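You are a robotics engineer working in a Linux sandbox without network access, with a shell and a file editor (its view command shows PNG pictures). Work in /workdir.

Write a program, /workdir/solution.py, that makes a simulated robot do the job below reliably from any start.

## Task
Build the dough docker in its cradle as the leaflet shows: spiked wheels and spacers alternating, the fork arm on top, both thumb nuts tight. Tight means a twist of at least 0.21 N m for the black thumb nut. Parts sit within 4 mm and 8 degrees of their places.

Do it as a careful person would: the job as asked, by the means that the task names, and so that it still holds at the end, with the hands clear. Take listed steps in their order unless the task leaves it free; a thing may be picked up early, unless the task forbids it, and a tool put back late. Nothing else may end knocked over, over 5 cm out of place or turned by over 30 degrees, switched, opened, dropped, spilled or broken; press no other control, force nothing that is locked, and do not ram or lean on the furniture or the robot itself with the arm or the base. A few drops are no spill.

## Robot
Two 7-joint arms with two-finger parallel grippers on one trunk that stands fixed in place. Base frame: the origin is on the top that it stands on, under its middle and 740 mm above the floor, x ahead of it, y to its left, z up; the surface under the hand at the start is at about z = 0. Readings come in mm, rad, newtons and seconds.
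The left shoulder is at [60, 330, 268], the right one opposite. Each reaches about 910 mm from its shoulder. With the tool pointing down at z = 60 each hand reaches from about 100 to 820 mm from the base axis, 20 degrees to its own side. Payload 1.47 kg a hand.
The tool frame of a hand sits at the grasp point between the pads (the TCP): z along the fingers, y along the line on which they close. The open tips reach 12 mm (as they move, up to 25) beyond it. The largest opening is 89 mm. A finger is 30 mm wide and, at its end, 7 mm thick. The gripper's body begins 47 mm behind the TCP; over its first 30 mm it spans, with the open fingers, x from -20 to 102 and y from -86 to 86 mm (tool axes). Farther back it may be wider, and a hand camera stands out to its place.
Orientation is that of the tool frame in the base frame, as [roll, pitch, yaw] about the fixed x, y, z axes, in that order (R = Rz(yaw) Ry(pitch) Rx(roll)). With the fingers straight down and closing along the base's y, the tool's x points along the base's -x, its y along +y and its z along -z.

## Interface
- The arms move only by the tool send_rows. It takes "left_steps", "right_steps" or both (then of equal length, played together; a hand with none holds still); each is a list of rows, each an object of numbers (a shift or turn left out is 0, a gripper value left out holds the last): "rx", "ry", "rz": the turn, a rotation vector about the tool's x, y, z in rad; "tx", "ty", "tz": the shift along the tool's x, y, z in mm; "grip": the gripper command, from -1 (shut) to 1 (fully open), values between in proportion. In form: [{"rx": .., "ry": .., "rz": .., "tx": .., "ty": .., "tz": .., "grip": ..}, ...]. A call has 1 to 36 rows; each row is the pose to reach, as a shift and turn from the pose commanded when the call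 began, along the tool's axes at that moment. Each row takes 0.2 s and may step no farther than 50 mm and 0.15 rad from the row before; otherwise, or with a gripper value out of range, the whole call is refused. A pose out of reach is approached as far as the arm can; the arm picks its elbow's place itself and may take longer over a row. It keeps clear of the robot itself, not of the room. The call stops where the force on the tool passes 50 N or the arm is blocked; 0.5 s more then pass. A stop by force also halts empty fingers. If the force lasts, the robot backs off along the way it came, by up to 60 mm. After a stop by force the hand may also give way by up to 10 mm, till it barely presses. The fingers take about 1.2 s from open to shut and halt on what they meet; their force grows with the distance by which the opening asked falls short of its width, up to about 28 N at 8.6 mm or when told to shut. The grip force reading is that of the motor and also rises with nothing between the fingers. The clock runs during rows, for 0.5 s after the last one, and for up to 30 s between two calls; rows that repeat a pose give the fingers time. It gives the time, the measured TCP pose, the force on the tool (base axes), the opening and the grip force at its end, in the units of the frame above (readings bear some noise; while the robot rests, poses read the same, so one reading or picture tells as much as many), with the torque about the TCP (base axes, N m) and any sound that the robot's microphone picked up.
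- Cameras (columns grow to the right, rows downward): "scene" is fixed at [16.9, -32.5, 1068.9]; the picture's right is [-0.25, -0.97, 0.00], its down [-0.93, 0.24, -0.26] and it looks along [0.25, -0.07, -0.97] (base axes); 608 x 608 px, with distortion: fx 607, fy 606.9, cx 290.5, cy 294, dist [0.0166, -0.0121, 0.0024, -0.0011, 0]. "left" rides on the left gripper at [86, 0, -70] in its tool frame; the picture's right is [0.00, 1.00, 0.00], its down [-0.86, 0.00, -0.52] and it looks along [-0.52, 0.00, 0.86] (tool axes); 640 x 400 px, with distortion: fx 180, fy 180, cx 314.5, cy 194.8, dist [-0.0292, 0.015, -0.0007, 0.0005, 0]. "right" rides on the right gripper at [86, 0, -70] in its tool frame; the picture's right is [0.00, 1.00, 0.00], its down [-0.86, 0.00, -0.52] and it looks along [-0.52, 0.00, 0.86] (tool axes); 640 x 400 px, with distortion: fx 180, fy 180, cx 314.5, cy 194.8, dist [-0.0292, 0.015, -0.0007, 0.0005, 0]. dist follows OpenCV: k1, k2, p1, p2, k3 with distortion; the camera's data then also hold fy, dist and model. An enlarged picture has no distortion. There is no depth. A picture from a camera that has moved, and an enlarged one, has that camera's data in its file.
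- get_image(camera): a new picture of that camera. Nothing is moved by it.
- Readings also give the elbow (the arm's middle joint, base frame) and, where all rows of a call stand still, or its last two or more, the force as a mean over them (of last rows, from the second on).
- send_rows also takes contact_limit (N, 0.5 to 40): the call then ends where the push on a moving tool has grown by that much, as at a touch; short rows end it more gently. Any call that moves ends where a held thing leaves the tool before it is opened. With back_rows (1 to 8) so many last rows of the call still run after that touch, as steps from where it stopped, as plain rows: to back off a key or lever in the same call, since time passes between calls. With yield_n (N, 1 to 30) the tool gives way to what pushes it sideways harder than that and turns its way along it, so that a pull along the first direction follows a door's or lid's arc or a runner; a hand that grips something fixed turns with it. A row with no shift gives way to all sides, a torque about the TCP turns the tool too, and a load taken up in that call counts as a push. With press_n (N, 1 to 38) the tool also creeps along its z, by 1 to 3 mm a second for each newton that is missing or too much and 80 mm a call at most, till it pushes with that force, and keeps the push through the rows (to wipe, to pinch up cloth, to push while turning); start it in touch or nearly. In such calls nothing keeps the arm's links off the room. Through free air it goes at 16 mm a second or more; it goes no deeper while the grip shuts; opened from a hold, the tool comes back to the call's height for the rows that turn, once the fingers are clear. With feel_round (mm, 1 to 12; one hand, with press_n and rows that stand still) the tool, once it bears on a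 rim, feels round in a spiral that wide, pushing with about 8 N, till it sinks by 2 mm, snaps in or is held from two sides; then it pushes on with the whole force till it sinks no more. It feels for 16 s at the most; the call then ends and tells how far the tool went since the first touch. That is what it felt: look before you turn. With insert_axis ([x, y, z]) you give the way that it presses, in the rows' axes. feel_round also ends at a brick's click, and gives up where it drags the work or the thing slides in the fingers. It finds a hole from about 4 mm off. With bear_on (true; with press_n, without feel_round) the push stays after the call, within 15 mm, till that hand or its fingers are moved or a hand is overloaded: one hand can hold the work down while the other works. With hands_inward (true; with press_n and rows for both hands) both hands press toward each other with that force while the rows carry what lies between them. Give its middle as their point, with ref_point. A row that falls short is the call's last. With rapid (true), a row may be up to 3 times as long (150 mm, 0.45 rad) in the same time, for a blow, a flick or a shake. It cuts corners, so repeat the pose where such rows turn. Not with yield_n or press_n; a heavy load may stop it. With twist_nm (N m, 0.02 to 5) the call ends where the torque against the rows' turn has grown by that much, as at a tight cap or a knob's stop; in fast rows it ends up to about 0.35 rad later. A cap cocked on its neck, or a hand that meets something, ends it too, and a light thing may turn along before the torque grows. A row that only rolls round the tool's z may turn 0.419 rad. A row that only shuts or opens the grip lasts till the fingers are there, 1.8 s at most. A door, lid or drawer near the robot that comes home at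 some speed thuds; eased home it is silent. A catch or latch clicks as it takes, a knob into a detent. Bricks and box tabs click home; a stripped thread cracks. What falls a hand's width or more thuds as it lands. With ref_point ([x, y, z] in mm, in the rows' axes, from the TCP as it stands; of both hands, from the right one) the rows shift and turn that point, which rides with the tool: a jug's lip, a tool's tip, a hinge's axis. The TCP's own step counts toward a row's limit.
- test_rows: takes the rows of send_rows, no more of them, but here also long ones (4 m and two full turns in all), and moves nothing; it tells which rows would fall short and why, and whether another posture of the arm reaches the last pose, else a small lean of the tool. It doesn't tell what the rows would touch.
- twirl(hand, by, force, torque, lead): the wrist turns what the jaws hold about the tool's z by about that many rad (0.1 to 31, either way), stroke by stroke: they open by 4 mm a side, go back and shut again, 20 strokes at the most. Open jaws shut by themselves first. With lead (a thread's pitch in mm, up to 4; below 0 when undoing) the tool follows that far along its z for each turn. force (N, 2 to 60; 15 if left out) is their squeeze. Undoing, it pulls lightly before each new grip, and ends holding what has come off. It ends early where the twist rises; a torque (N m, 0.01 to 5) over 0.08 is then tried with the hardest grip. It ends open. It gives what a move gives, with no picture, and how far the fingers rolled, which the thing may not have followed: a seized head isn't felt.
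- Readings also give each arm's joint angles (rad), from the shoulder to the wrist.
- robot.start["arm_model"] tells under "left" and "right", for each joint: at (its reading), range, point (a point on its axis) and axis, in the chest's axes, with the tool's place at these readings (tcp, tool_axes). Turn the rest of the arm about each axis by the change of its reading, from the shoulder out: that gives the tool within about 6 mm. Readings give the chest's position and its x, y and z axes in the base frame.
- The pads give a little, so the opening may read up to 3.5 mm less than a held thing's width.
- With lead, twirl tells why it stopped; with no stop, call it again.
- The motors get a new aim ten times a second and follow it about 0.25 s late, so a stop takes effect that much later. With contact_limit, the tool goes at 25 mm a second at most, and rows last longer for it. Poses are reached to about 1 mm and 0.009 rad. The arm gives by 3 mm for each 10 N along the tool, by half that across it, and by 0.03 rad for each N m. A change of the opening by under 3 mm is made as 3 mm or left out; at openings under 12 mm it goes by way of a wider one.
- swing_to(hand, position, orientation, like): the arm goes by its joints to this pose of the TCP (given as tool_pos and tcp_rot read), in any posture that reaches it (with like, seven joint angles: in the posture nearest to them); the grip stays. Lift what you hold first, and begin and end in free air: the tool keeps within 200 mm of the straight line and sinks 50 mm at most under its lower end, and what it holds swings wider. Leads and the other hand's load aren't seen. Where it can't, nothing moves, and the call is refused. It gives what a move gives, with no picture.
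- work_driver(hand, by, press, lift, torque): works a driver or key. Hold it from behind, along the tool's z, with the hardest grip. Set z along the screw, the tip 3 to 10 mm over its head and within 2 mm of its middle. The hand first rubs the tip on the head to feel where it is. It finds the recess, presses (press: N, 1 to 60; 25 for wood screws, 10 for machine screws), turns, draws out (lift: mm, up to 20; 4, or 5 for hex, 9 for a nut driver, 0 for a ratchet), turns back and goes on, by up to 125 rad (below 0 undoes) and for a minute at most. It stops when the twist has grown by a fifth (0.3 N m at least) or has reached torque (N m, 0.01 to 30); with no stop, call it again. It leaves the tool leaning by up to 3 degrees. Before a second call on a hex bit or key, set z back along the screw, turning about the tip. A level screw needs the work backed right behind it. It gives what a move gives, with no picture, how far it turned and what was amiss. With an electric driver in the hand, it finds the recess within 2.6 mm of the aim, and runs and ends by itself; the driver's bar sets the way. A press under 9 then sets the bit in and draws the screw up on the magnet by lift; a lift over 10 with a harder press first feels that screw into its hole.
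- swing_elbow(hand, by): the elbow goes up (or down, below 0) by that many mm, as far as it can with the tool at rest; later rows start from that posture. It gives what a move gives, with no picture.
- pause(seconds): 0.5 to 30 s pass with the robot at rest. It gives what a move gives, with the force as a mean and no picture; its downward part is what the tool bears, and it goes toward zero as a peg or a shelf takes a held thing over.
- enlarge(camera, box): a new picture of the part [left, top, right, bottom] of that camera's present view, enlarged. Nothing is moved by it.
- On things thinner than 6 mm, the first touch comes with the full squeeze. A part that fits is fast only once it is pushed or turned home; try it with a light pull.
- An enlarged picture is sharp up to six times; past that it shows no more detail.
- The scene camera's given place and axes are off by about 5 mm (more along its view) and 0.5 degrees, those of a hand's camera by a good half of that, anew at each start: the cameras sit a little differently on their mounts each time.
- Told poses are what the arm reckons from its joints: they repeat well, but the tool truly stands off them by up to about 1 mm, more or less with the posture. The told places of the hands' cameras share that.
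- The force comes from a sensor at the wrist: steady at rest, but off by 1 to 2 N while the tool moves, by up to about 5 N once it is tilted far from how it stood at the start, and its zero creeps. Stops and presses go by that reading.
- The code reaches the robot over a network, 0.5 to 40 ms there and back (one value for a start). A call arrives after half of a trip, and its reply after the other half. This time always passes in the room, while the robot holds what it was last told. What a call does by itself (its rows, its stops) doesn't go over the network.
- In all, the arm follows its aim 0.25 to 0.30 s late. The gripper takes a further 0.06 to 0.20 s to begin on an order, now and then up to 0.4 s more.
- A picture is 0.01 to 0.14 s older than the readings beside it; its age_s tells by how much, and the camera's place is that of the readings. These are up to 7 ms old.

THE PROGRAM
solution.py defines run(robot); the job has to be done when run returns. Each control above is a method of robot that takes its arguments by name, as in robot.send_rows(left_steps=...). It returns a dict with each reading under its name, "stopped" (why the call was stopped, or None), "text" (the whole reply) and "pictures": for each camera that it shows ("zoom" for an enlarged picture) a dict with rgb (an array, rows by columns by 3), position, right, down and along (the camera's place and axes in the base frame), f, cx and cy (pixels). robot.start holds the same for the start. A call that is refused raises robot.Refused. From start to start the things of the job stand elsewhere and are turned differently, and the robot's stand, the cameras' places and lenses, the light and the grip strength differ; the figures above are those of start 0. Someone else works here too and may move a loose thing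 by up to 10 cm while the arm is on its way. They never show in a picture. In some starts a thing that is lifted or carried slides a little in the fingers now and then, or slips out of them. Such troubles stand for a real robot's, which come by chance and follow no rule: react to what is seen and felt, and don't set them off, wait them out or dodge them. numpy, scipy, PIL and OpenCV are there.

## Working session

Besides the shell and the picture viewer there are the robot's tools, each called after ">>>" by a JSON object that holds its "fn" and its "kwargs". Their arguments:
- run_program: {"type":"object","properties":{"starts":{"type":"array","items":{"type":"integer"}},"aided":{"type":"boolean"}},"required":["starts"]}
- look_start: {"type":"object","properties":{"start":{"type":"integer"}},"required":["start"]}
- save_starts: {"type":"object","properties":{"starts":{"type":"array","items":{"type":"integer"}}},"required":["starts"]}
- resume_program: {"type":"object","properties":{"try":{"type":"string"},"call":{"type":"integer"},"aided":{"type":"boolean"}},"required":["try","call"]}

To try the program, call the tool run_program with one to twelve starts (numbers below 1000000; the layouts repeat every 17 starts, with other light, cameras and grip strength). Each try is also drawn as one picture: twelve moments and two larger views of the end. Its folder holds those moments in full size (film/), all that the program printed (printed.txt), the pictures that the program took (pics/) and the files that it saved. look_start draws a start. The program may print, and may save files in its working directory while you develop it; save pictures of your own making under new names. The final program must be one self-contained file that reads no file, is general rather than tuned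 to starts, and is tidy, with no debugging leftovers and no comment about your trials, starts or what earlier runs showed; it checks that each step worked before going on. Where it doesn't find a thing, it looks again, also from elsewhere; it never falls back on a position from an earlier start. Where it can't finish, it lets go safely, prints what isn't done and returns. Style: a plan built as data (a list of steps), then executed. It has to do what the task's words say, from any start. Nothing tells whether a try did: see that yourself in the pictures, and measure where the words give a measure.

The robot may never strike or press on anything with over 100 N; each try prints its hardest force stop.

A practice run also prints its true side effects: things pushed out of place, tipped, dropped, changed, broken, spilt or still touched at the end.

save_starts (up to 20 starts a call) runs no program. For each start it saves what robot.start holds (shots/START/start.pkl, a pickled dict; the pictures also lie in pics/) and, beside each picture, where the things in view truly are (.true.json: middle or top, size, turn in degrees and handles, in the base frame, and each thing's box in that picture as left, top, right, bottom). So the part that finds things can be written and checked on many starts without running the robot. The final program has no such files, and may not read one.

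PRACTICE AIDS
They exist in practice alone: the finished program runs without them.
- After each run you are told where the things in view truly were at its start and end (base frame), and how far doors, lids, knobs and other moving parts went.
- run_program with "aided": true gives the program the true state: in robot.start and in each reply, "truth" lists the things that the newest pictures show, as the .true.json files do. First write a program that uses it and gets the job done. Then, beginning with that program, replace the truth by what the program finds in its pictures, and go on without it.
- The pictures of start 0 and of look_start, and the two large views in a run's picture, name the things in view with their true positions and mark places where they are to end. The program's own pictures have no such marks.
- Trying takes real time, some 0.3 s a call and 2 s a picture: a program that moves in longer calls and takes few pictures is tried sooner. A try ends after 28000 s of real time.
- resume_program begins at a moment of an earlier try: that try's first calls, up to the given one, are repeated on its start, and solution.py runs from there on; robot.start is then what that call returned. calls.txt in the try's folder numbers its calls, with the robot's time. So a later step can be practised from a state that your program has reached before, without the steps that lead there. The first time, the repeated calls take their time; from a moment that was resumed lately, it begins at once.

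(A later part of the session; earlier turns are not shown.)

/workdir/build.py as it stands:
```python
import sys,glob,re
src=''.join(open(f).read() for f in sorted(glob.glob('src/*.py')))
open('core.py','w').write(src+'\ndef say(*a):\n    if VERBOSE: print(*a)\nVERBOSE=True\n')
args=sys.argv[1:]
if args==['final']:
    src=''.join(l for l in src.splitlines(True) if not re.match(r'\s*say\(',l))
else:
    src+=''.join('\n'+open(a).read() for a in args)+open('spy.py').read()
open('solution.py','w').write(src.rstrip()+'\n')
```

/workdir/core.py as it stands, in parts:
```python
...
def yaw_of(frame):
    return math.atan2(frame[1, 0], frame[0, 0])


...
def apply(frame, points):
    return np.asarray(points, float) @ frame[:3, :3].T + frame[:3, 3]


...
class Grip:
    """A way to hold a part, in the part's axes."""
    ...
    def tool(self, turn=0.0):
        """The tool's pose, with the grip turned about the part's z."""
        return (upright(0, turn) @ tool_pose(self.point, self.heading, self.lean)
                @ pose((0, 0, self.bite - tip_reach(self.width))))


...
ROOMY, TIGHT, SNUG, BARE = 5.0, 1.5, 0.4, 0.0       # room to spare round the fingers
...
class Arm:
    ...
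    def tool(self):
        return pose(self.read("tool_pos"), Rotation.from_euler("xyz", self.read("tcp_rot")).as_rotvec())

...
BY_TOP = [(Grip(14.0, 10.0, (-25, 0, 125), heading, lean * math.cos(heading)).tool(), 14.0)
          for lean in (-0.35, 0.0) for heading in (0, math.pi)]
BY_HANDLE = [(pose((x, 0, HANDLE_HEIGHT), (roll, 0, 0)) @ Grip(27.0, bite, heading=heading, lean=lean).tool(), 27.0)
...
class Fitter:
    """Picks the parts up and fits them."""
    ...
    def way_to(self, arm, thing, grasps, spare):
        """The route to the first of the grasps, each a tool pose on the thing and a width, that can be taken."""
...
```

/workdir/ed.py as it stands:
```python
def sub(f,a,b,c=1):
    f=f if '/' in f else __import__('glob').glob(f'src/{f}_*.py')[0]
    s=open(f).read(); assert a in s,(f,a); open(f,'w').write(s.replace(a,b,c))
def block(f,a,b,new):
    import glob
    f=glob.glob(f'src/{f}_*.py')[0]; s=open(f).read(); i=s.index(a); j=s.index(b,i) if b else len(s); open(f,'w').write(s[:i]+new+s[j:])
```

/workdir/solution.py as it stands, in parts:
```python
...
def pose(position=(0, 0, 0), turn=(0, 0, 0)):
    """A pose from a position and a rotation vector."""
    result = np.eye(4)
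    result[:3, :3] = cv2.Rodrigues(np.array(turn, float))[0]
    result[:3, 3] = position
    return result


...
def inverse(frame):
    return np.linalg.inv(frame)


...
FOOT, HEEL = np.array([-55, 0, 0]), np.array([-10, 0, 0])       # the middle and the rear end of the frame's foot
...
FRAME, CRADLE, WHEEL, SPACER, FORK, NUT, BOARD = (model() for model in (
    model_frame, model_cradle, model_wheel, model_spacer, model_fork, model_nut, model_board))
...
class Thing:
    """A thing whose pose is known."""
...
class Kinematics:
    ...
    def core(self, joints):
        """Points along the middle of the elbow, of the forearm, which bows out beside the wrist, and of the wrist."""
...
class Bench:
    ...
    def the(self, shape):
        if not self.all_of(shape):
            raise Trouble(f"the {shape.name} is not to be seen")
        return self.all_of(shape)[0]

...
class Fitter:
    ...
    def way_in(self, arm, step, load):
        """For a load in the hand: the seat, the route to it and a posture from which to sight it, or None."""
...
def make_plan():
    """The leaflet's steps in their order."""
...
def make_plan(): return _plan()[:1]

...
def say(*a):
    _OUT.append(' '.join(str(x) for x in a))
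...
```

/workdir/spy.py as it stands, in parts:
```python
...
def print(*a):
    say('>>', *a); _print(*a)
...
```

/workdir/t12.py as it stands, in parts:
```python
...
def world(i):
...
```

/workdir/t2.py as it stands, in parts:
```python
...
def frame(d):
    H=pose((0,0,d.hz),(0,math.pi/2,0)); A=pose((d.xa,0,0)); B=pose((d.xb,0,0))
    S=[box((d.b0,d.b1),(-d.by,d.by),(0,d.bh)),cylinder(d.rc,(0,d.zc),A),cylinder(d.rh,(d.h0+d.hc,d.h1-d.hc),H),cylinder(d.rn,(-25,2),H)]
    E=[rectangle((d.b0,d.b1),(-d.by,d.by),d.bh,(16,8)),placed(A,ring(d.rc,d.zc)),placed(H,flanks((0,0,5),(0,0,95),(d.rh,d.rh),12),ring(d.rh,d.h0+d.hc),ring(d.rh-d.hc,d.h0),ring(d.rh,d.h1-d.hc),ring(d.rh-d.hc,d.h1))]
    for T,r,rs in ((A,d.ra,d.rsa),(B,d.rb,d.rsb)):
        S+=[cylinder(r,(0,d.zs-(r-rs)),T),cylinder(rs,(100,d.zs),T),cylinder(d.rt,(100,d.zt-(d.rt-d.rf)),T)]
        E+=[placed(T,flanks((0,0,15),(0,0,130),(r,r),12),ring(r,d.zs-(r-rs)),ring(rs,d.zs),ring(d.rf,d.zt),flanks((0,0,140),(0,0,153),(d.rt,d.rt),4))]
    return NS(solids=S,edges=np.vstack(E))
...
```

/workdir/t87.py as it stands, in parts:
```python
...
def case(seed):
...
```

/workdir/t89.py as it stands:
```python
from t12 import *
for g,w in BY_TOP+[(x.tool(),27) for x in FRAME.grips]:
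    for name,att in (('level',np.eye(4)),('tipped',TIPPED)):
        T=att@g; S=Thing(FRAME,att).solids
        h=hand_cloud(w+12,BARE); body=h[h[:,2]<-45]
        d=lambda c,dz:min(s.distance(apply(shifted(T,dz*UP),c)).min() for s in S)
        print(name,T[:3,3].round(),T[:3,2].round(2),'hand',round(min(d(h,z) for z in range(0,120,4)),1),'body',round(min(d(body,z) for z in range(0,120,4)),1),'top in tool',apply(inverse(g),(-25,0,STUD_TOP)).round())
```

```bash
cd /workdir && pkill -f t87.py; cat > t92.py <<'EOF'
from t87 import *
ma=Fitter.move_aside
def move(s,parts,taker):
    t=parts[0]; P=lambda *a:print(*a,file=sys.stderr); P('yaw',round(math.degrees(yaw_of(t.frame))),apply(t.frame,(-25,0,125)).round())
    for arm in s.bench.arms:
        for lean in (-.6,-.5,-.35,-.2,0,.2,.4):
            for h in (0,math.pi):
                g=Grip(14.0,10.0,(-25,0,125),h,lean*math.cos(h)).tool()
                if s.way_to(arm,t,[(g,14.)],SNUG): P('  ok',arm.name,lean,round(h))
    raise SystemExit
Fitter.move_aside=move
for seed in (114,107):
    try: case(seed)
    except SystemExit: pass
EOF
OMP_NUM_THREADS=1 python3 t92.py; cat >> e10.py <<'EOF'
SEED = 2
import time as _tm
_T0 = _tm.time(); _acc2 = Fitter.accomplish
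Fitter.accomplish = lambda self, step: _tm.time() - _T0 < 1300 and _acc2(self, step)
EOF
python3 build.py e10.py
```

```text
yaw -176 [ 283. -258.  130.]
  ok right -0.6 0
  ok right -0.6 3
  ok right -0.5 0
  ok right -0.5 3
  ok left -0.6 0
  ok left -0.5 0
yaw -79 [ 196. -323.  130.]
  ok right 0.2 0
  ok right 0.2 3
  ok right 0.4 0
```

```bash
cd /workdir && python3 - <<'EOF'
from ed import *
sub('i','for lean in (-0.35, 0.0)','for lean in (-0.35, 0.0, -0.53, 0.25)')
EOF
python3 build.py e10.py; OMP_NUM_THREADS=1 python3 t89.py | head -16 | cut -c1-90
```

```text
level [-30.   0. 139.] [ 0.34  0.   -0.94] hand 6.0 body 24.0 top in tool [-10.   0. -13.]
tipped [ -9.   0. 131.] [-0.17  0.   -0.99] hand 6.0 body 24.0 top in tool [-10.   0. -13.
level [-30.   0. 139.] [ 0.34 -0.   -0.94] hand 6.0 body 24.0 top in tool [ 10.   0. -13.]
tipped [ -9.   0. 131.] [-0.17 -0.   -0.99] hand 6.0 body 24.0 top in tool [ 10.   0. -13.
level [-25.   0. 140.] [ 0.  0. -1.] hand 6.0 body 32.4 top in tool [  0.   0. -15.]
tipped [ -4.   0. 129.] [-0.5   0.   -0.87] hand 6.0 body 32.4 top in tool [  0.   0. -15.
level [-25.   0. 140.] [ 0.  0. -1.] hand 6.0 body 32.4 top in tool [  0.   0. -15.]
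tipped [ -4.   0. 129.] [-0.5   0.   -0.87] hand 6.0 body 32.4 top in tool [  0.   0. -15.
level [-33.   0. 138.] [ 0.51  0.   -0.86] hand 6.0 body 12.6 top in tool [-15.   0. -11.]
tipped [-11.   0. 131.] [ 0.01  0.   -1.  ] hand 6.0 body 12.6 top in tool [-15.   0. -11.
level [-33.   0. 138.] [ 0.51 -0.   -0.86] hand 6.0 body 12.6 top in tool [ 15.  -0. -11.]
tipped [-11.   0. 131.] [ 0.01 -0.   -1.  ] hand 6.0 body 12.6 top in tool [ 15.  -0. -11.
level [-21.   0. 140.] [-0.25  0.   -0.97] hand 6.0 body 32.5 top in tool [  7.   0. -14.]
tipped [ -1.   0. 127.] [-0.69  0.   -0.72] hand 6.0 body 32.5 top in tool [  7.   0. -14.
level [-21.  -0. 140.] [-0.25  0.   -0.97] hand 6.0 body 32.5 top in tool [ -7.   0. -14.]
tipped [ -1.  -0. 127.] [-0.69  0.   -0.72] hand 6.0 body 32.5 top in tool [ -7.   0. -14.
```

>>> {"fn": "run_program", "kwargs": {"starts": [3,8,11,12,14,16]}}

```text
start 3: the program ran to its end; ended at 1083 s after 484 calls; force stops 0; side effects: none; picture: runs/051_start3/film.png
truly, at the start (base frame, mm): docker cradle middle [342.0, -207.0, 56.0], turned 45.0 degrees; docker frame middle [470.0, -515.0, 95.0], turned -90.0 degrees; spiked wheel middle [455.0, -30.0, 31.0], turned -90.0 degrees; spacer middle [504.0, -341.0, 19.0], turned -174.0 degrees; spiked wheel middle [455.0, 58.0, 31.0], turned -90.0 degrees; spacer middle [350.0, -482.0, 19.0], turned -90.0 degrees; spiked wheel middle [455.0, 146.0, 31.0], turned -90.0 degrees; spacer middle [352.0, -621.0, 19.0], turned 113.0 degrees; spiked wheel middle [365.0, -30.0, 31.0], turned -90.0 degrees; spacer middle [221.0, -454.0, 19.0], turned 148.0 degrees; spiked wheel middle [365.0, 58.0, 31.0], turned -90.0 degrees; spacer middle [221.0, -596.0, 19.0], turned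 103.0 degrees; spiked wheel middle [365.0, 146.0, 31.0], turned -90.0 degrees; spacer middle [275.0, -435.0, 19.0], turned -165.0 degrees; spiked wheel middle [275.0, -30.0, 31.0], turned -90.0 degrees; fork arm middle [411.0, -510.0, 29.0], turned -90.0 degrees
truly, at the end (base frame, mm): docker cradle middle [342.0, -207.0, 56.0], turned 45.0 degrees; docker frame middle [356.0, -193.0, 100.0], turned 45.0 degrees; spiked wheel middle [347.0, -83.0, 19.0], turned -72.0 degrees; spacer middle [294.0, -317.0, 28.0], turned 97.0 degrees; spiked wheel middle [296.0, -253.0, 96.0], turned -164.0 degrees; spacer middle [243.0, -309.0, 19.0], turned -60.0 degrees; spiked wheel middle [231.0, -403.0, 19.0], turned -75.0 degrees; spacer middle [296.0, -253.0, 86.0], turned 134.0 degrees; spiked wheel middle [170.0, -290.0, 9.0], turned -76.0 degrees; spacer middle [221.0, -454.0, 19.0], turned 148.0 degrees; spiked wheel middle [296.0, -253.0, 58.0], turned -136.0 degrees; spiked wheel middle [296.0, -254.0, 77.0], turned -135.0 degrees; spiked wheel middle [295.0, -253.0, 39.0], turned -138.0 degrees; fork arm middle [411.0, -510.0, 29.0], turned -90.0 degrees; black thumb nut middle [206.0, 36.0, 23.0], turned -140.0 degrees; black thumb nut middle [219.0, 159.0, 23.0], turned -98.0 degrees
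Trouble with the spiked wheel 1 on the axle: the spiked wheel slipped out of the fingers (dev).
Trouble with the spacer 1 on the axle: the spacer slipped out of the fingers (dev).
Trouble with the spiked wheel 2 on the axle: the spiked wheel slipped out of the fingers (dev).
Trouble with the spacer 2 on the axle: the spacer slipped out of the fingers (dev).
Trouble with the spiked wheel 3 on the axle: the spiked wheel slipped out of the fingers (dev).
Trouble with the spacer 3 on the axle: the spacer slipped out of the fingers (dev).
Trouble with the spiked wheel 4 on the axle: the spiked wheel slipped out of the fingers (dev).
Trouble with the spiked wheel 4 on the axle: the fingers shut to 42 mm, which is not the spiked wheel.
Not done: spacer 4 on the axle; spiked wheel 5 on the axle; spacer 5 on the axle; spiked wheel 6 on the axle; spacer 6 on the axle; spiked wheel 7 on the axle; fork arm on the studs; thumb nut tight on the axle; thumb nut tight on the post.

start 8: the program ran to its end; ended at 1273 s after 577 calls; force stops 0; side effects: none; picture: runs/051_start8/film.png
truly, at the start (base frame, mm): docker cradle middle [305.0, -185.0, 56.0], turned -90.0 degrees; docker frame middle [420.0, -465.0, 95.0], turned -90.0 degrees; spiked wheel middle [405.0, 20.0, 31.0], turned -90.0 degrees; spacer middle [411.0, -139.0, 19.0], turned 94.0 degrees; spiked wheel middle [405.0, 108.0, 31.0], turned -90.0 degrees; spacer middle [300.0, -432.0, 19.0], turned -90.0 degrees; spiked wheel middle [405.0, 196.0, 31.0], turned -90.0 degrees; spacer middle [300.0, -494.0, 19.0], turned -90.0 degrees; spiked wheel middle [315.0, 20.0, 31.0], turned -90.0 degrees; spacer middle [180.0, -544.0, 19.0], turned -135.0 degrees; spiked wheel middle [315.0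, 108.0, 31.0], turned -90.0 degrees; spacer middle [157.0, -402.0, 19.0], turned -154.0 degrees; spiked wheel middle [315.0, 196.0, 31.0], turned -90.0 degrees; spacer middle [250.0, -587.0, 19.0], turned -178.0 degrees; spiked wheel middle [225.0, 20.0, 31.0], turned -90.0 degrees; fork arm middle [361.0, -460.0, 29.0], turned -90.0 degrees
truly, at the end (base frame, mm): docker cradle middle [305.0, -185.0, 56.0], turned -90.0 degrees; docker frame middle [305.0, -204.0, 100.0], turned -90.0 degrees; spiked wheel middle [259.0, -138.0, 29.0], turned 176.0 degrees; spacer middle [306.0, -119.0, 48.0], turned -84.0 degrees; spiked wheel middle [306.0, -119.0, 77.0], turned -150.0 degrees; spacer middle [318.0, -362.0, 19.0], turned -92.0 degrees; spiked wheel middle [306.0, -119.0, 114.0], turned 0.0 degrees; spiked wheel middle [274.0, -19.0, 20.0], turned -106.0 degrees; spiked wheel middle [306.0, -120.0, 58.0], turned 179.0 degrees; spacer middle [157.0, -402.0, 19.0], turned -154.0 degrees; spiked wheel middle [306.0, -119.0, 95.0], turned 120.0 degrees; spiked wheel middle [306.0, -119.0, 39.0], turned 156.0 degrees; fork arm middle [361.0, -460.0, 29.0], turned -90.0 degrees; black thumb nut middle [149.0, 234.0, 23.0], turned -161.0 degrees; black thumb nut middle [207.0, 241.0, 23.0], turned 98.0 degrees; checked napkin middle [298.0, 502.0, 21.0], its own corners [[406.0, 561.0, 1.0], [346.0, 423.0, 1.0], [324.0, 463.0, 29.0], [163.0, 610.0, 1.0]], 27% lying open
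Trouble with the spiked wheel 1 on the axle: the spiked wheel slipped out of the fingers (dev).
Trouble with the spacer 1 on the axle: the spacer slipped out of the fingers (dev).
Trouble with the spiked wheel 2 on the axle: the spiked wheel slipped out of the fingers (dev).
Trouble with the spacer 2 on the axle: the spacer slipped out of the fingers (dev).
Trouble with the spiked wheel 3 on the axle: the spiked wheel slipped out of the fingers (dev).
Trouble with the spacer 3 on the axle: the spacer slipped out of the fingers (dev).
Trouble with the spiked wheel 4 on the axle: the spiked wheel slipped out of the fingers (dev).
Trouble with the spacer 4 on the axle: the spacer slipped out of the fingers (dev).
Trouble with the spiked wheel 5 on the axle: the spiked wheel slipped out of the fingers (dev).
Not done: spacer 5 on the axle; spiked wheel 6 on the axle; spacer 6 on the axle; spiked wheel 7 on the axle; fork arm on the studs; thumb nut tight on the axle; thumb nut tight on the post.

start 11: the program ran to its end; ended at 1289 s after 551 calls; force stops 0; side effects: none; picture: runs/051_start11/film.png
truly, at the start (base frame, mm): docker cradle middle [330.0, -84.0, 56.0], turned 9.0 degrees; docker frame middle [420.0, -365.0, 95.0], turned -90.0 degrees; spiked wheel middle [405.0, 120.0, 31.0], turned -90.0 degrees; spacer middle [415.0, -206.0, 19.0], turned -163.0 degrees; spiked wheel middle [405.0, 208.0, 31.0], turned -90.0 degrees; spacer middle [303.0, -410.0, 19.0], turned 140.0 degrees; spiked wheel middle [405.0, 296.0, 31.0], turned -90.0 degrees; spacer middle [288.0, -487.0, 19.0], turned 44.0 degrees; spiked wheel middle [315.0, 120.0, 31.0], turned -90.0 degrees; spacer middle [170.0, -274.0, 19.0], turned 104.0 degrees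; spiked wheel middle [315.0, 208.0, 31.0], turned -90.0 degrees; spacer middle [188.0, -387.0, 19.0], turned 134.0 degrees; spiked wheel middle [315.0, 296.0, 31.0], turned -90.0 degrees; spacer middle [230.0, -464.0, 19.0], turned -115.0 degrees; spiked wheel middle [225.0, 120.0, 31.0], turned -90.0 degrees; fork arm middle [361.0, -360.0, 29.0], turned -90.0 degrees
truly, at the end (base frame, mm): docker cradle middle [330.0, -84.0, 56.0], turned 9.0 degrees; docker frame middle [349.0, -81.0, 100.0], turned 9.0 degrees; spiked wheel middle [265.0, -94.0, 39.0], turned -82.0 degrees; spacer middle [266.0, -94.0, 48.0], turned -131.0 degrees; spiked wheel middle [336.0, 95.0, 23.0], turned -122.0 degrees; spiked wheel middle [405.0, 296.0, 31.0], turned -90.0 degrees; spiked wheel middle [274.0, -173.0, 19.0], turned -101.0 degrees; spacer middle [265.0, -95.0, 105.0], turned -100.0 degrees; spiked wheel middle [265.0, -95.0, 77.0], turned -19.0 degrees; spacer middle [188.0, -387.0, 19.0], turned 134.0 degrees; spiked wheel middle [266.0, -95.0, 95.0], turned -81.0 degrees; spacer middle [230.0, -464.0, 19.0], turned -115.0 degrees; spiked wheel middle [265.0, -95.0, 58.0], turned -140.0 degrees; fork arm middle [361.0, -360.0, 29.0], turned -90.0 degrees; black thumb nut middle [206.0, 246.0, 23.0], turned -147.0 degrees; black thumb nut middle [134.0, 93.0, 12.0], turned -134.0 degrees
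Trouble with the spiked wheel 1 on the axle: the spiked wheel slipped out of the fingers (dev).
Trouble with the spacer 1 on the axle: the spacer slipped out of the fingers (dev).
Trouble with the spiked wheel 2 on the axle: the spiked wheel slipped out of the fingers (dev).
Trouble with the spacer 2 on the axle: the spacer slipped out of the fingers (dev).
Trouble with the spiked wheel 3 on the axle: the spiked wheel slipped out of the fingers (dev).
Trouble with the spacer 3 on the axle: the spacer slipped out of the fingers (dev).
Trouble with the spiked wheel 4 on the axle: the spiked wheel slipped out of the fingers (dev).
Trouble with the spacer 4 on the axle: the spacer slipped out of the fingers (dev).
Not done: spiked wheel 5 on the axle; spacer 5 on the axle; spiked wheel 6 on the axle; spacer 6 on the axle; spiked wheel 7 on the axle; fork arm on the studs; thumb nut tight on the axle; thumb nut tight on the post.

start 12: the program ran to its end; ended at 1245 s after 534 calls; force stops 0; side effects: none; picture: runs/051_start12/film.png
truly, at the start (base frame, mm): docker cradle middle [324.0, -185.0, 56.0], turned 177.0 degrees; docker frame middle [420.0, -465.0, 95.0], turned -90.0 degrees; spiked wheel middle [405.0, 20.0, 31.0], turned -90.0 degrees; spacer middle [388.0, -314.0, 19.0], turned -99.0 degrees; spiked wheel middle [405.0, 108.0, 31.0], turned -90.0 degrees; spacer middle [289.0, -426.0, 19.0], turned 47.0 degrees; spiked wheel middle [405.0, 196.0, 31.0], turned -90.0 degrees; spacer middle [309.0, -541.0, 19.0], turned 11.0 degrees; spiked wheel middle [315.0, 20.0, 31.0], turned -90.0 degrees; spacer middle [193.0, -481.0, 19.0], turned -128.0 degrees; spiked wheel middle [315.0, 108.0, 31.0], turned -90.0 degrees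; spacer middle [173.0, -379.0, 19.0], turned 54.0 degrees; spiked wheel middle [315.0, 196.0, 31.0], turned -90.0 degrees; spacer middle [214.0, -427.0, 19.0], turned -108.0 degrees; spiked wheel middle [225.0, 20.0, 31.0], turned -90.0 degrees; fork arm middle [361.0, -460.0, 29.0], turned -90.0 degrees
truly, at the end (base frame, mm): docker cradle middle [324.0, -185.0, 56.0], turned 177.0 degrees; docker frame middle [305.0, -185.0, 100.0], turned 177.0 degrees; spiked wheel middle [441.0, -185.0, 28.0], turned -9.0 degrees; spacer middle [390.0, -190.0, 48.0], turned 146.0 degrees; spiked wheel middle [457.0, 10.0, 19.0], turned -67.0 degrees; spiked wheel middle [405.0, 196.0, 31.0], turned -90.0 degrees; spiked wheel middle [390.0, -190.0, 39.0], turned -4.0 degrees; spacer middle [193.0, -481.0, 19.0], turned -128.0 degrees; spiked wheel middle [390.0, -190.0, 77.0], turned -9.0 degrees; spacer middle [390.0, -190.0, 105.0], turned -129.0 degrees; spiked wheel middle [390.0, -190.0, 95.0], turned -32.0 degrees; spacer middle [214.0, -427.0, 19.0], turned -108.0 degrees; spiked wheel middle [390.0, -189.0, 58.0], turned -5.0 degrees; fork arm middle [361.0, -461.0, 29.0], turned -90.0 degrees; black thumb nut middle [213.0, 198.0, 23.0], turned -173.0 degrees; black thumb nut middle [162.0, 224.0, 23.0], turned -130.0 degrees
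Trouble with the spiked wheel 1 on the axle: the spiked wheel slipped out of the fingers (dev).
Trouble with the spacer 1 on the axle: the spacer slipped out of the fingers (dev).
Trouble with the spiked wheel 2 on the axle: the spiked wheel slipped out of the fingers (dev).
Trouble with the spacer 2 on the axle: the spacer slipped out of the fingers (dev).
Trouble with the spiked wheel 3 on the axle: the spiked wheel slipped out of the fingers (dev).
Trouble with the spacer 3 on the axle: the spacer slipped out of the fingers (dev).
Trouble with the spiked wheel 4 on the axle: the spiked wheel slipped out of the fingers (dev).
Trouble with the spacer 4 on the axle: the spacer slipped out of the fingers (dev).
Not done: spiked wheel 5 on the axle; spacer 5 on the axle; spiked wheel 6 on the axle; spacer 6 on the axle; spiked wheel 7 on the axle; fork arm on the studs; thumb nut tight on the axle; thumb nut tight on the post.

start 14: the program ran to its end; ended at 1127 s after 533 calls; force stops 0; side effects: none; picture: runs/051_start14/film.png
truly, at the start (base frame, mm): docker cradle middle [357.0, -89.0, 56.0], turned 116.0 degrees; docker frame middle [420.0, -365.0, 95.0], turned -90.0 degrees; spiked wheel middle [405.0, 120.0, 31.0], turned -90.0 degrees; spacer middle [300.0, -270.0, 19.0], turned -90.0 degrees; spiked wheel middle [405.0, 208.0, 31.0], turned -90.0 degrees; spacer middle [289.0, -438.0, 19.0], turned 79.0 degrees; spiked wheel middle [405.0, 296.0, 31.0], turned -90.0 degrees; spacer middle [300.0, -394.0, 19.0], turned -90.0 degrees; spiked wheel middle [315.0, 120.0, 31.0], turned -90.0 degrees; spacer middle [245.0, -451.0, 19.0], turned 146.0 degrees; spiked wheel middle [315.0, 208.0, 31.0], turned -90.0 degrees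; spacer middle [186.0, -319.0, 19.0], turned -90.0 degrees; spiked wheel middle [315.0, 296.0, 31.0], turned -90.0 degrees; spacer middle [174.0, -261.0, 19.0], turned -132.0 degrees; spiked wheel middle [225.0, 120.0, 31.0], turned -90.0 degrees; fork arm middle [361.0, -360.0, 29.0], turned -90.0 degrees
truly, at the end (base frame, mm): docker cradle middle [357.0, -89.0, 56.0], turned 116.0 degrees; docker frame middle [349.0, -71.0, 100.0], turned 116.0 degrees; spiked wheel middle [387.0, -148.0, 39.0], turned -66.0 degrees; spiked wheel middle [431.0, -186.0, 31.0], turned -36.0 degrees; spiked wheel middle [405.0, 296.0, 31.0], turned -90.0 degrees; spacer middle [244.0, -335.0, 19.0], turned -89.0 degrees; spiked wheel middle [417.0, -222.0, 22.0], turned -92.0 degrees; spacer middle [245.0, -451.0, 19.0], turned 146.0 degrees; spiked wheel middle [387.0, -147.0, 58.0], turned -10.0 degrees; spacer middle [186.0, -319.0, 19.0], turned -90.0 degrees; spiked wheel middle [315.0, 296.0, 31.0], turned -90.0 degrees; spacer middle [174.0, -261.0, 19.0], turned -132.0 degrees; spiked wheel middle [387.0, -147.0, 77.0], turned 62.0 degrees; fork arm middle [361.0, -360.0, 29.0], turned -90.0 degrees; black thumb nut middle [248.0, 317.0, 23.0], turned 61.0 degrees; black thumb nut middle [176.0, 271.0, 23.0], turned -36.0 degrees
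Trouble with the spiked wheel 1 on the axle: the spiked wheel slipped out of the fingers (dev).
Trouble with the spacer 1 on the axle: the spacer slipped out of the fingers (dev).
Trouble with the spiked wheel 2 on the axle: the spiked wheel slipped out of the fingers (dev).
Trouble with the spacer 2 on the axle: the spacer slipped out of the fingers (dev).
Trouble with the spiked wheel 3 on the axle: the spiked wheel slipped out of the fingers (dev).
Not done: spacer 3 on the axle; spiked wheel 4 on the axle; spacer 4 on the axle; spiked wheel 5 on the axle; spacer 5 on the axle; spiked wheel 6 on the axle; spacer 6 on the axle; spiked wheel 7 on the axle; fork arm on the studs; thumb nut tight on the axle; thumb nut tight on the post.

start 16: the program ran to its end; ended at 1114 s after 491 calls; force stops 0; side effects: none; picture: runs/051_start16/film.png
truly, at the start (base frame, mm): docker cradle middle [385.0, -260.0, 56.0], turned -4.0 degrees; docker frame middle [470.0, -565.0, 95.0], turned -90.0 degrees; spiked wheel middle [455.0, -80.0, 31.0], turned -90.0 degrees; spacer middle [431.0, -374.0, 19.0], turned 87.0 degrees; spiked wheel middle [455.0, 8.0, 31.0], turned -90.0 degrees; spacer middle [331.0, -528.0, 19.0], turned -180.0 degrees; spiked wheel middle [455.0, 96.0, 31.0], turned -90.0 degrees; spacer middle [349.0, -619.0, 19.0], turned -139.0 degrees; spiked wheel middle [365.0, -80.0, 31.0], turned -90.0 degrees; spacer middle [247.0, -598.0, 19.0], turned 21.0 degrees; spiked wheel middle [365.0, 8.0, 31.0], turned -90.0 degrees; spacer middle [230.0, -452.0, 19.0], turned -125.0 degrees; spiked wheel middle [365.0, 96.0, 31.0], turned -90.0 degrees; spacer middle [288.0, -413.0, 19.0], turned 137.0 degrees; spiked wheel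 middle [275.0, -80.0, 31.0], turned -90.0 degrees; fork arm middle [411.0, -560.0, 29.0], turned -90.0 degrees
truly, at the end (base frame, mm): docker cradle middle [385.0, -260.0, 56.0], turned -4.0 degrees; docker frame middle [404.0, -261.0, 100.0], turned -4.0 degrees; spiked wheel middle [319.0, -255.0, 39.0], turned -92.0 degrees; spacer middle [271.0, -265.0, 28.0], turned 95.0 degrees; spiked wheel middle [292.0, -335.0, 19.0], turned -148.0 degrees; spacer middle [319.0, -255.0, 67.0], turned -109.0 degrees; spiked wheel middle [310.0, -327.0, 30.0], turned -95.0 degrees; spacer middle [319.0, -255.0, 86.0], turned -88.0 degrees; spiked wheel middle [319.0, -255.0, 96.0], turned -123.0 degrees; spacer middle [247.0, -598.0, 19.0], turned 21.0 degrees; spiked wheel middle [319.0, -255.0, 58.0], turned -92.0 degrees; spacer middle [230.0, -452.0, 19.0], turned -125.0 degrees; spiked wheel middle [319.0, -255.0, 77.0], turned -93.0 degrees; spacer middle [319.0, -255.0, 48.0], turned -165.0 degrees; spiked wheel middle [342.0, -333.0, 22.0], turned -129.0 degrees; fork arm middle [411.0, -560.0, 29.0], turned -90.0 degrees
Trouble with the spiked wheel 1 on the axle: the spiked wheel slipped out of the fingers (dev).
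Trouble with the spacer 1 on the axle: the spacer slipped out of the fingers (dev).
Trouble with the spiked wheel 2 on the axle: the spiked wheel slipped out of the fingers (dev).
Trouble with the spacer 2 on the axle: the spacer slipped out of the fingers (dev).
Trouble with the spiked wheel 3 on the axle: the spiked wheel slipped out of the fingers (dev).
Trouble with the spacer 3 on the axle: the spacer slipped out of the fingers (dev).
Trouble with the spiked wheel 4 on the axle: the spiked wheel slipped out of the fingers (dev).
Not done: spacer 4 on the axle; spiked wheel 5 on the axle; spacer 5 on the axle; spiked wheel 6 on the axle; spacer 6 on the axle; spiked wheel 7 on the axle; fork arm on the studs; thumb nut tight on the axle; thumb nut tight on the post.
```

```bash
cd /workdir; grep -c leant runs/051_start*/trace.txt; grep -h -E "Traceback|REFUSED" runs/051_start*/trace.txt | cut -c1-200 | sort | uniq -c | head; for s in 3 8 11 12 14 16; do sed -n '/^PICK/,$p' runs/051_start$s/trace.txt | grep -E "^(EXAMINE|DROP)" | awk '{printf "%s ", ($1=="DROP"?"|":($2=="spacer"?$3:$4))} END{print ""}'; done; rm -rf src_v14; cp -r src src_v14; python3 build.py final; awk 'length>120' solution.py; python3 -c "import solution"; diff final_v13.py solution.py
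```

```text
runs/051_start11/trace.txt:0
runs/051_start12/trace.txt:0
runs/051_start14/trace.txt:0
runs/051_start16/trace.txt:0
runs/051_start3/trace.txt:0
runs/051_start8/trace.txt:0
| 0.63 | 0.83 | 0.87 | 0.88 | 0.85 | 0.93 | 0.89 0.84 
| 0.89 | 0.92 | 0.81 | 0.87 | 0.68 | 0.9 | 0.8 | 0.93 | 0.9 
| 0.87 | 0.92 | 0.81 | 0.93 | 0.72 0.94 | 0.92 | 0.77 0.95 | 0.9 0.93 
| 0.84 | 0.7 | 0.81 | 0.9 | 0.79 | 0.92 | 0.86 0.92 | 0.93 
| 0.84 | 0.82 | | 0.21 0.9 | 0.73 0.78 
| 0.75 | 0.84 | 0.83 | 0.81 | 0.88 | 0.94 | 0.7 
893,894c893,895
<     def trace(self, joints, start, end, slack):
<         """The posture after a straight move, or None if the move would leave the arm no leeway."""
---
>     def trace(self, joints, start, end, slack, swerve=0.36):
>         """The posture after a straight move, or None if the move would leave the arm no leeway
>         or make a joint swerve."""
898c899
<             if self.leeway(joints) < slack or np.abs(joints - before).max() > 0.45:
---
>             if self.leeway(joints) < slack or np.abs(joints - before).max() > swerve:
1008c1009
<         return self.kinematics.trace(self.joints, self.aim, target, 0.04) is not None
---
>         return self.kinematics.trace(self.joints, self.aim, target, 0.04, swerve=0.5) is not None
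1140a1142,1143
>         self.bound_for = None       # the posture last made for
>         self.dead_ends = []         # postures that could not be reached or that led nowhere
1155c1158,1159
<     def is_roomy(self, arm, joints, obstacles):
---
>     def is_usable(self, arm, joints, obstacles):
>         """Whether a posture has room all round and is no known dead end."""
1157c1161,1162
<         return self.elbow_room(arm, joints, obstacles) > ELBOW_ROOM and is_clear(hand, arm.housing(joints))
---
>         return (all(np.abs(joints - other).max() > 0.15 for other in self.dead_ends)
>                 and self.elbow_room(arm, joints, obstacles) > ELBOW_ROOM and is_clear(hand, arm.housing(joints)))
1170c1175
<             if arm.kinematics.leeway(joints) > 0.12 and self.is_roomy(arm, joints, obstacles):
---
>             if arm.kinematics.leeway(joints) > 0.12 and self.is_usable(arm, joints, obstacles):
1181c1186
<             if leeway > best_leeway + 0.04 and self.is_roomy(arm, joints, obstacles):
---
>             if leeway > best_leeway + 0.04 and self.is_usable(arm, joints, obstacles):
1218,1219c1223,1224
<         def raised(posture):
<             return posture - (0, 0.3, 0, 0, 0, -0.3, 0)
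---
>         def raised(posture, shoulder=0.3, elbow=0.0):
>             return posture + (0, -shoulder, 0, -elbow, 0, shoulder + elbow, 0)
1221a1227
>         middle = np.mean(ends, axis=0)
1223c1229,1230
<         for stops in ([], [raised(np.mean(ends, axis=0))], [*map(raised, ends)], drawn_in, [arm.parking]):
---
>         detours = [[raised(middle, *bends)] for bends in grid((0.3, 0.0, 0.6), (0.3, 0.6))]
>         for stops in ([], [raised(middle)], [*map(raised, ends)], drawn_in, [arm.parking], *detours):
1258a1266
>         self.bound_for = joints
1489,1490c1497,1498
< # Grasps, each a tool pose and a width, for a frame that has fallen: by the post it can be stood up again,
< # by the handle only be laid elsewhere.
---
> # Grasps, each a tool pose and a width, for a frame that has fallen: by the post's side it can be stood up again,
> # by the post's top be moved as it stands, and by the handle only be laid elsewhere.
1493a1502,1503
> BY_TOP = [(Grip(14.0, 10.0, (-25, 0, 125), heading, lean * math.cos(heading)).tool(), 14.0)
>           for lean in (-0.35, 0.0, -0.53, 0.25) for heading in (0, math.pi)]
1566a1577
>         obstacles = self.pilot.obstacles(arm, *spared)
1581c1592,1594
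<                 if joints is not None and is_clear(apply(lookout, arm.cloud), self.pilot.obstacles(arm, *spared), 8):
---
>                 if (joints is not None and arm.kinematics.trace(joints, lookout, route.top, 0.06, 0.45) is not None
>                         and self.pilot.is_usable(arm, joints, obstacles)
>                         and is_clear(apply(lookout, arm.cloud), obstacles, 8)):
1611c1624,1625
<             return [(grasp, width) for grasp, width in BY_POST + BY_HANDLE if abs((thing.frame @ grasp)[2, 1]) < 0.35]
---
>             return [(grasp, width) for grasp, width in BY_POST + BY_TOP + BY_HANDLE
>                     if abs((thing.frame @ grasp)[2, 1]) < 0.35]
1963c1977
<     def take_stock(self):
---
>     def take_stock(self, attempt):
1965c1979
<         taken afresh."""
---
>         taken afresh. The frame, which is hard to lay down, first gets two more tries as it is held."""
1972c1986
<         elif arm.load and arm.load.shape is not FRAME:
---
>         elif arm.load and (arm.load.shape is not FRAME or attempt % 3 == 0):
1974a1989,1998
>     @contextlib.contextmanager
>     def minding(self, matter):
>         """Reports a trouble with a matter and goes on, avoiding from then on a posture that led nowhere."""
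>         try:
>             yield
>         except Trouble as trouble:
>             print(f"Trouble with the {matter}: {trouble}.")
>             if isinstance(trouble, NoWay) and self.pilot.bound_for is not None:
>                 self.pilot.dead_ends.append(self.pilot.bound_for)
> 
1977c2001
<         self.offered, self.failed = None, []
---
>         self.offered, self.failed, self.pilot.dead_ends = None, [], []
1979c2003
<             try:
---
>             with self.minding(step.words):
1981c2005
<                     self.take_stock()
---
>                     self.take_stock(attempt)
1984,1985d2007
<             except Trouble as trouble:
<                 print(f"Trouble with the {step.words}: {trouble}.")
1990,1991c2012,2015
<         with contextlib.suppress(Trouble):
<             self.lay_down(arm, arm)
---
>         for _ in range(3):
>             with self.minding(f"{arm.name} hand's load"):
>                 if arm.load:
>                     self.lay_down(arm, arm)
1999,2001c2023,2024
<             try:
<                 if arm.load:
<                     self.let_go(arm)
---
>             with self.minding(f"{arm.name} arm's withdrawal"):
>                 self.let_go(arm)
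2003,2004d2025
<             except Trouble as trouble:
<                 print(f"Trouble in withdrawing: {trouble}.")
```

```bash
cd /workdir && cat > t93.py <<'EOF'
from t12 import *
core.VERBOSE=False
for i in eval(sys.argv[1]):
    bench,pilot,f=world(i); out=[]
    for k,step in enumerate(make_plan()):
        sh=step.shape
        if k in (0,1,2,7,12,13,14,15,16): out.append(''.join(a.name[0]+str(n) for n,st in enumerate(sh.grips) for a in bench.arms if f.way_in(a,step,Thing(sh,inverse(st.tool()),st.width))) or 'NONE')
        if sh is FRAME:
            bench.things.remove(bench.the(FRAME)); c=bench.the(CRADLE); bench.things.remove(c); bench.things.append(Thing(FRAME,c.frame@pose(-FOOT))); bench.built.append(Thing(CRADLE,pose(FOOT)))
        else: bench.built.append(Thing(sh,step.seat))
    print(i,*out,flush=True)
EOF
(OMP_NUM_THREADS=1 timeout 300 python3 t93.py "range(0,17,2)" > f93a.txt &); OMP_NUM_THREADS=1 timeout 300 python3 t93.py "range(1,17,2)" > f93b.txt; sleep 15; sort -n f93a.txt f93b.txt; grep -c "say(" solution.py
```

```text
0 r0l0r1l1r2l2r3l3 r0r1 r0l0 r0r1 r0l0 r0r1 r0 r0l0 r0l0
1 r0l0r1l1r2r3l3 r0r1 r0 r0r1 r0 r0r1 r0 r0 r0
2 r0r1l1l3 r0l0r1l1 r0l0 r0l0r1l1 r0l0 r0l0r1l1 r0l0 r0l0 r0l0
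3 r0l0r1l1r2l2r3l3 r0l0r1l1 r0l0 r0l0r1l1 r0l0 r0l0r1l1 r0l0 r0l0 r0l0
4 r0r1r2r3 r0l0r1l1 r0l0 r0l0r1l1 r0l0 r0l0r1l1 r0l0 r0l0 r0l0
5 r0l0r1l1r2l2r3l3 r0l0r1l1 r0l0 r0l0r1l1 r0l0 r0l0r1l1 r0l0 r0l0 r0l0
6 r0l0r1l1r2l2r3l3 r0r1 r0 r0r1 r0 r0r1 r0 r0 r0
7 r0r1r3 r0l0r1l1 r0l0 r0l0r1l1 r0l0 r0l0r1l1 r0l0 r0l0 r0l0
8 r0r1r2r3 r0l0r1l1 r0l0 r0l0r1l1 r0l0 r0l0r1l1 r0l0 r0l0 r0l0
9 r0l0r1l1r2l2r3l3 r0l0r1l1 r0l0 r0l0r1l1 r0l0 r0l0r1l1 r0l0 r0l0 r0l0
10 r0l0r1l1r2l2r3l3 r0l0r1l1 r0l0 r0l0r1l1 r0l0 r0l0r1l1 r0l0 r0l0 r0l0
11 r0l0r1l1r3l3 r0l0r1l1 r0l0 r0l0r1l1 r0l0 r0l0r1l1 r0l0 r0l0 r0l0
12 r1l1r3l3 r0l0r1l1 r0l0 r0l0r1l1 r0l0 r0l0r1l1 r0l0 r0l0 r0l0
13 r0l0r1l1r3l3 r0l0r1l1 r0l0 r0l0r1l1 r0l0 r0l0r1l1 r0l0 r0l0 r0l0
14 r0l0r1l1r2l2r3l3 r0l0r1l1 r0l0 r0l0r1l1 r0l0 r0l0r1l1 r0l0 r0l0 r0l0
15 r0l0r1l1r3l3 r0l0r1l1 r0l0 r0l0r1l1 r0l0 r0l0r1l1 r0l0 r0l0 r0l0
16 r0r1r3 r0l0r1l1 r0l0 r0l0r1l1 r0l0 r0l0r1l1 r0l0 r0l0 r0l0
0
```

```bash
cd /workdir; wc solution.py; head -30 solution.py
```

```text
  2056  12472 104855 solution.py
"""Builds the dough docker in its cradle: frame, wheels and spacers, fork arm, thumb nuts.

Lengths are in mm, angles in rad, poses are 4 x 4 matrices in the base frame.
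"""
import contextlib
import copy
import functools
import itertools
import math
from dataclasses import dataclass, replace

import cv2
import numpy as np
from scipy import ndimage
from scipy.spatial.transform import Rotation

# ---------------------------------------------------------------- geometry

UP = np.array([0.0, 0.0, 1.0])


class Trouble(Exception):
    """A step did not work out."""


class NoWay(Trouble):
    """An arm cannot get there, and has not tried to."""


def wrap(angle, period=2 * math.pi):
```

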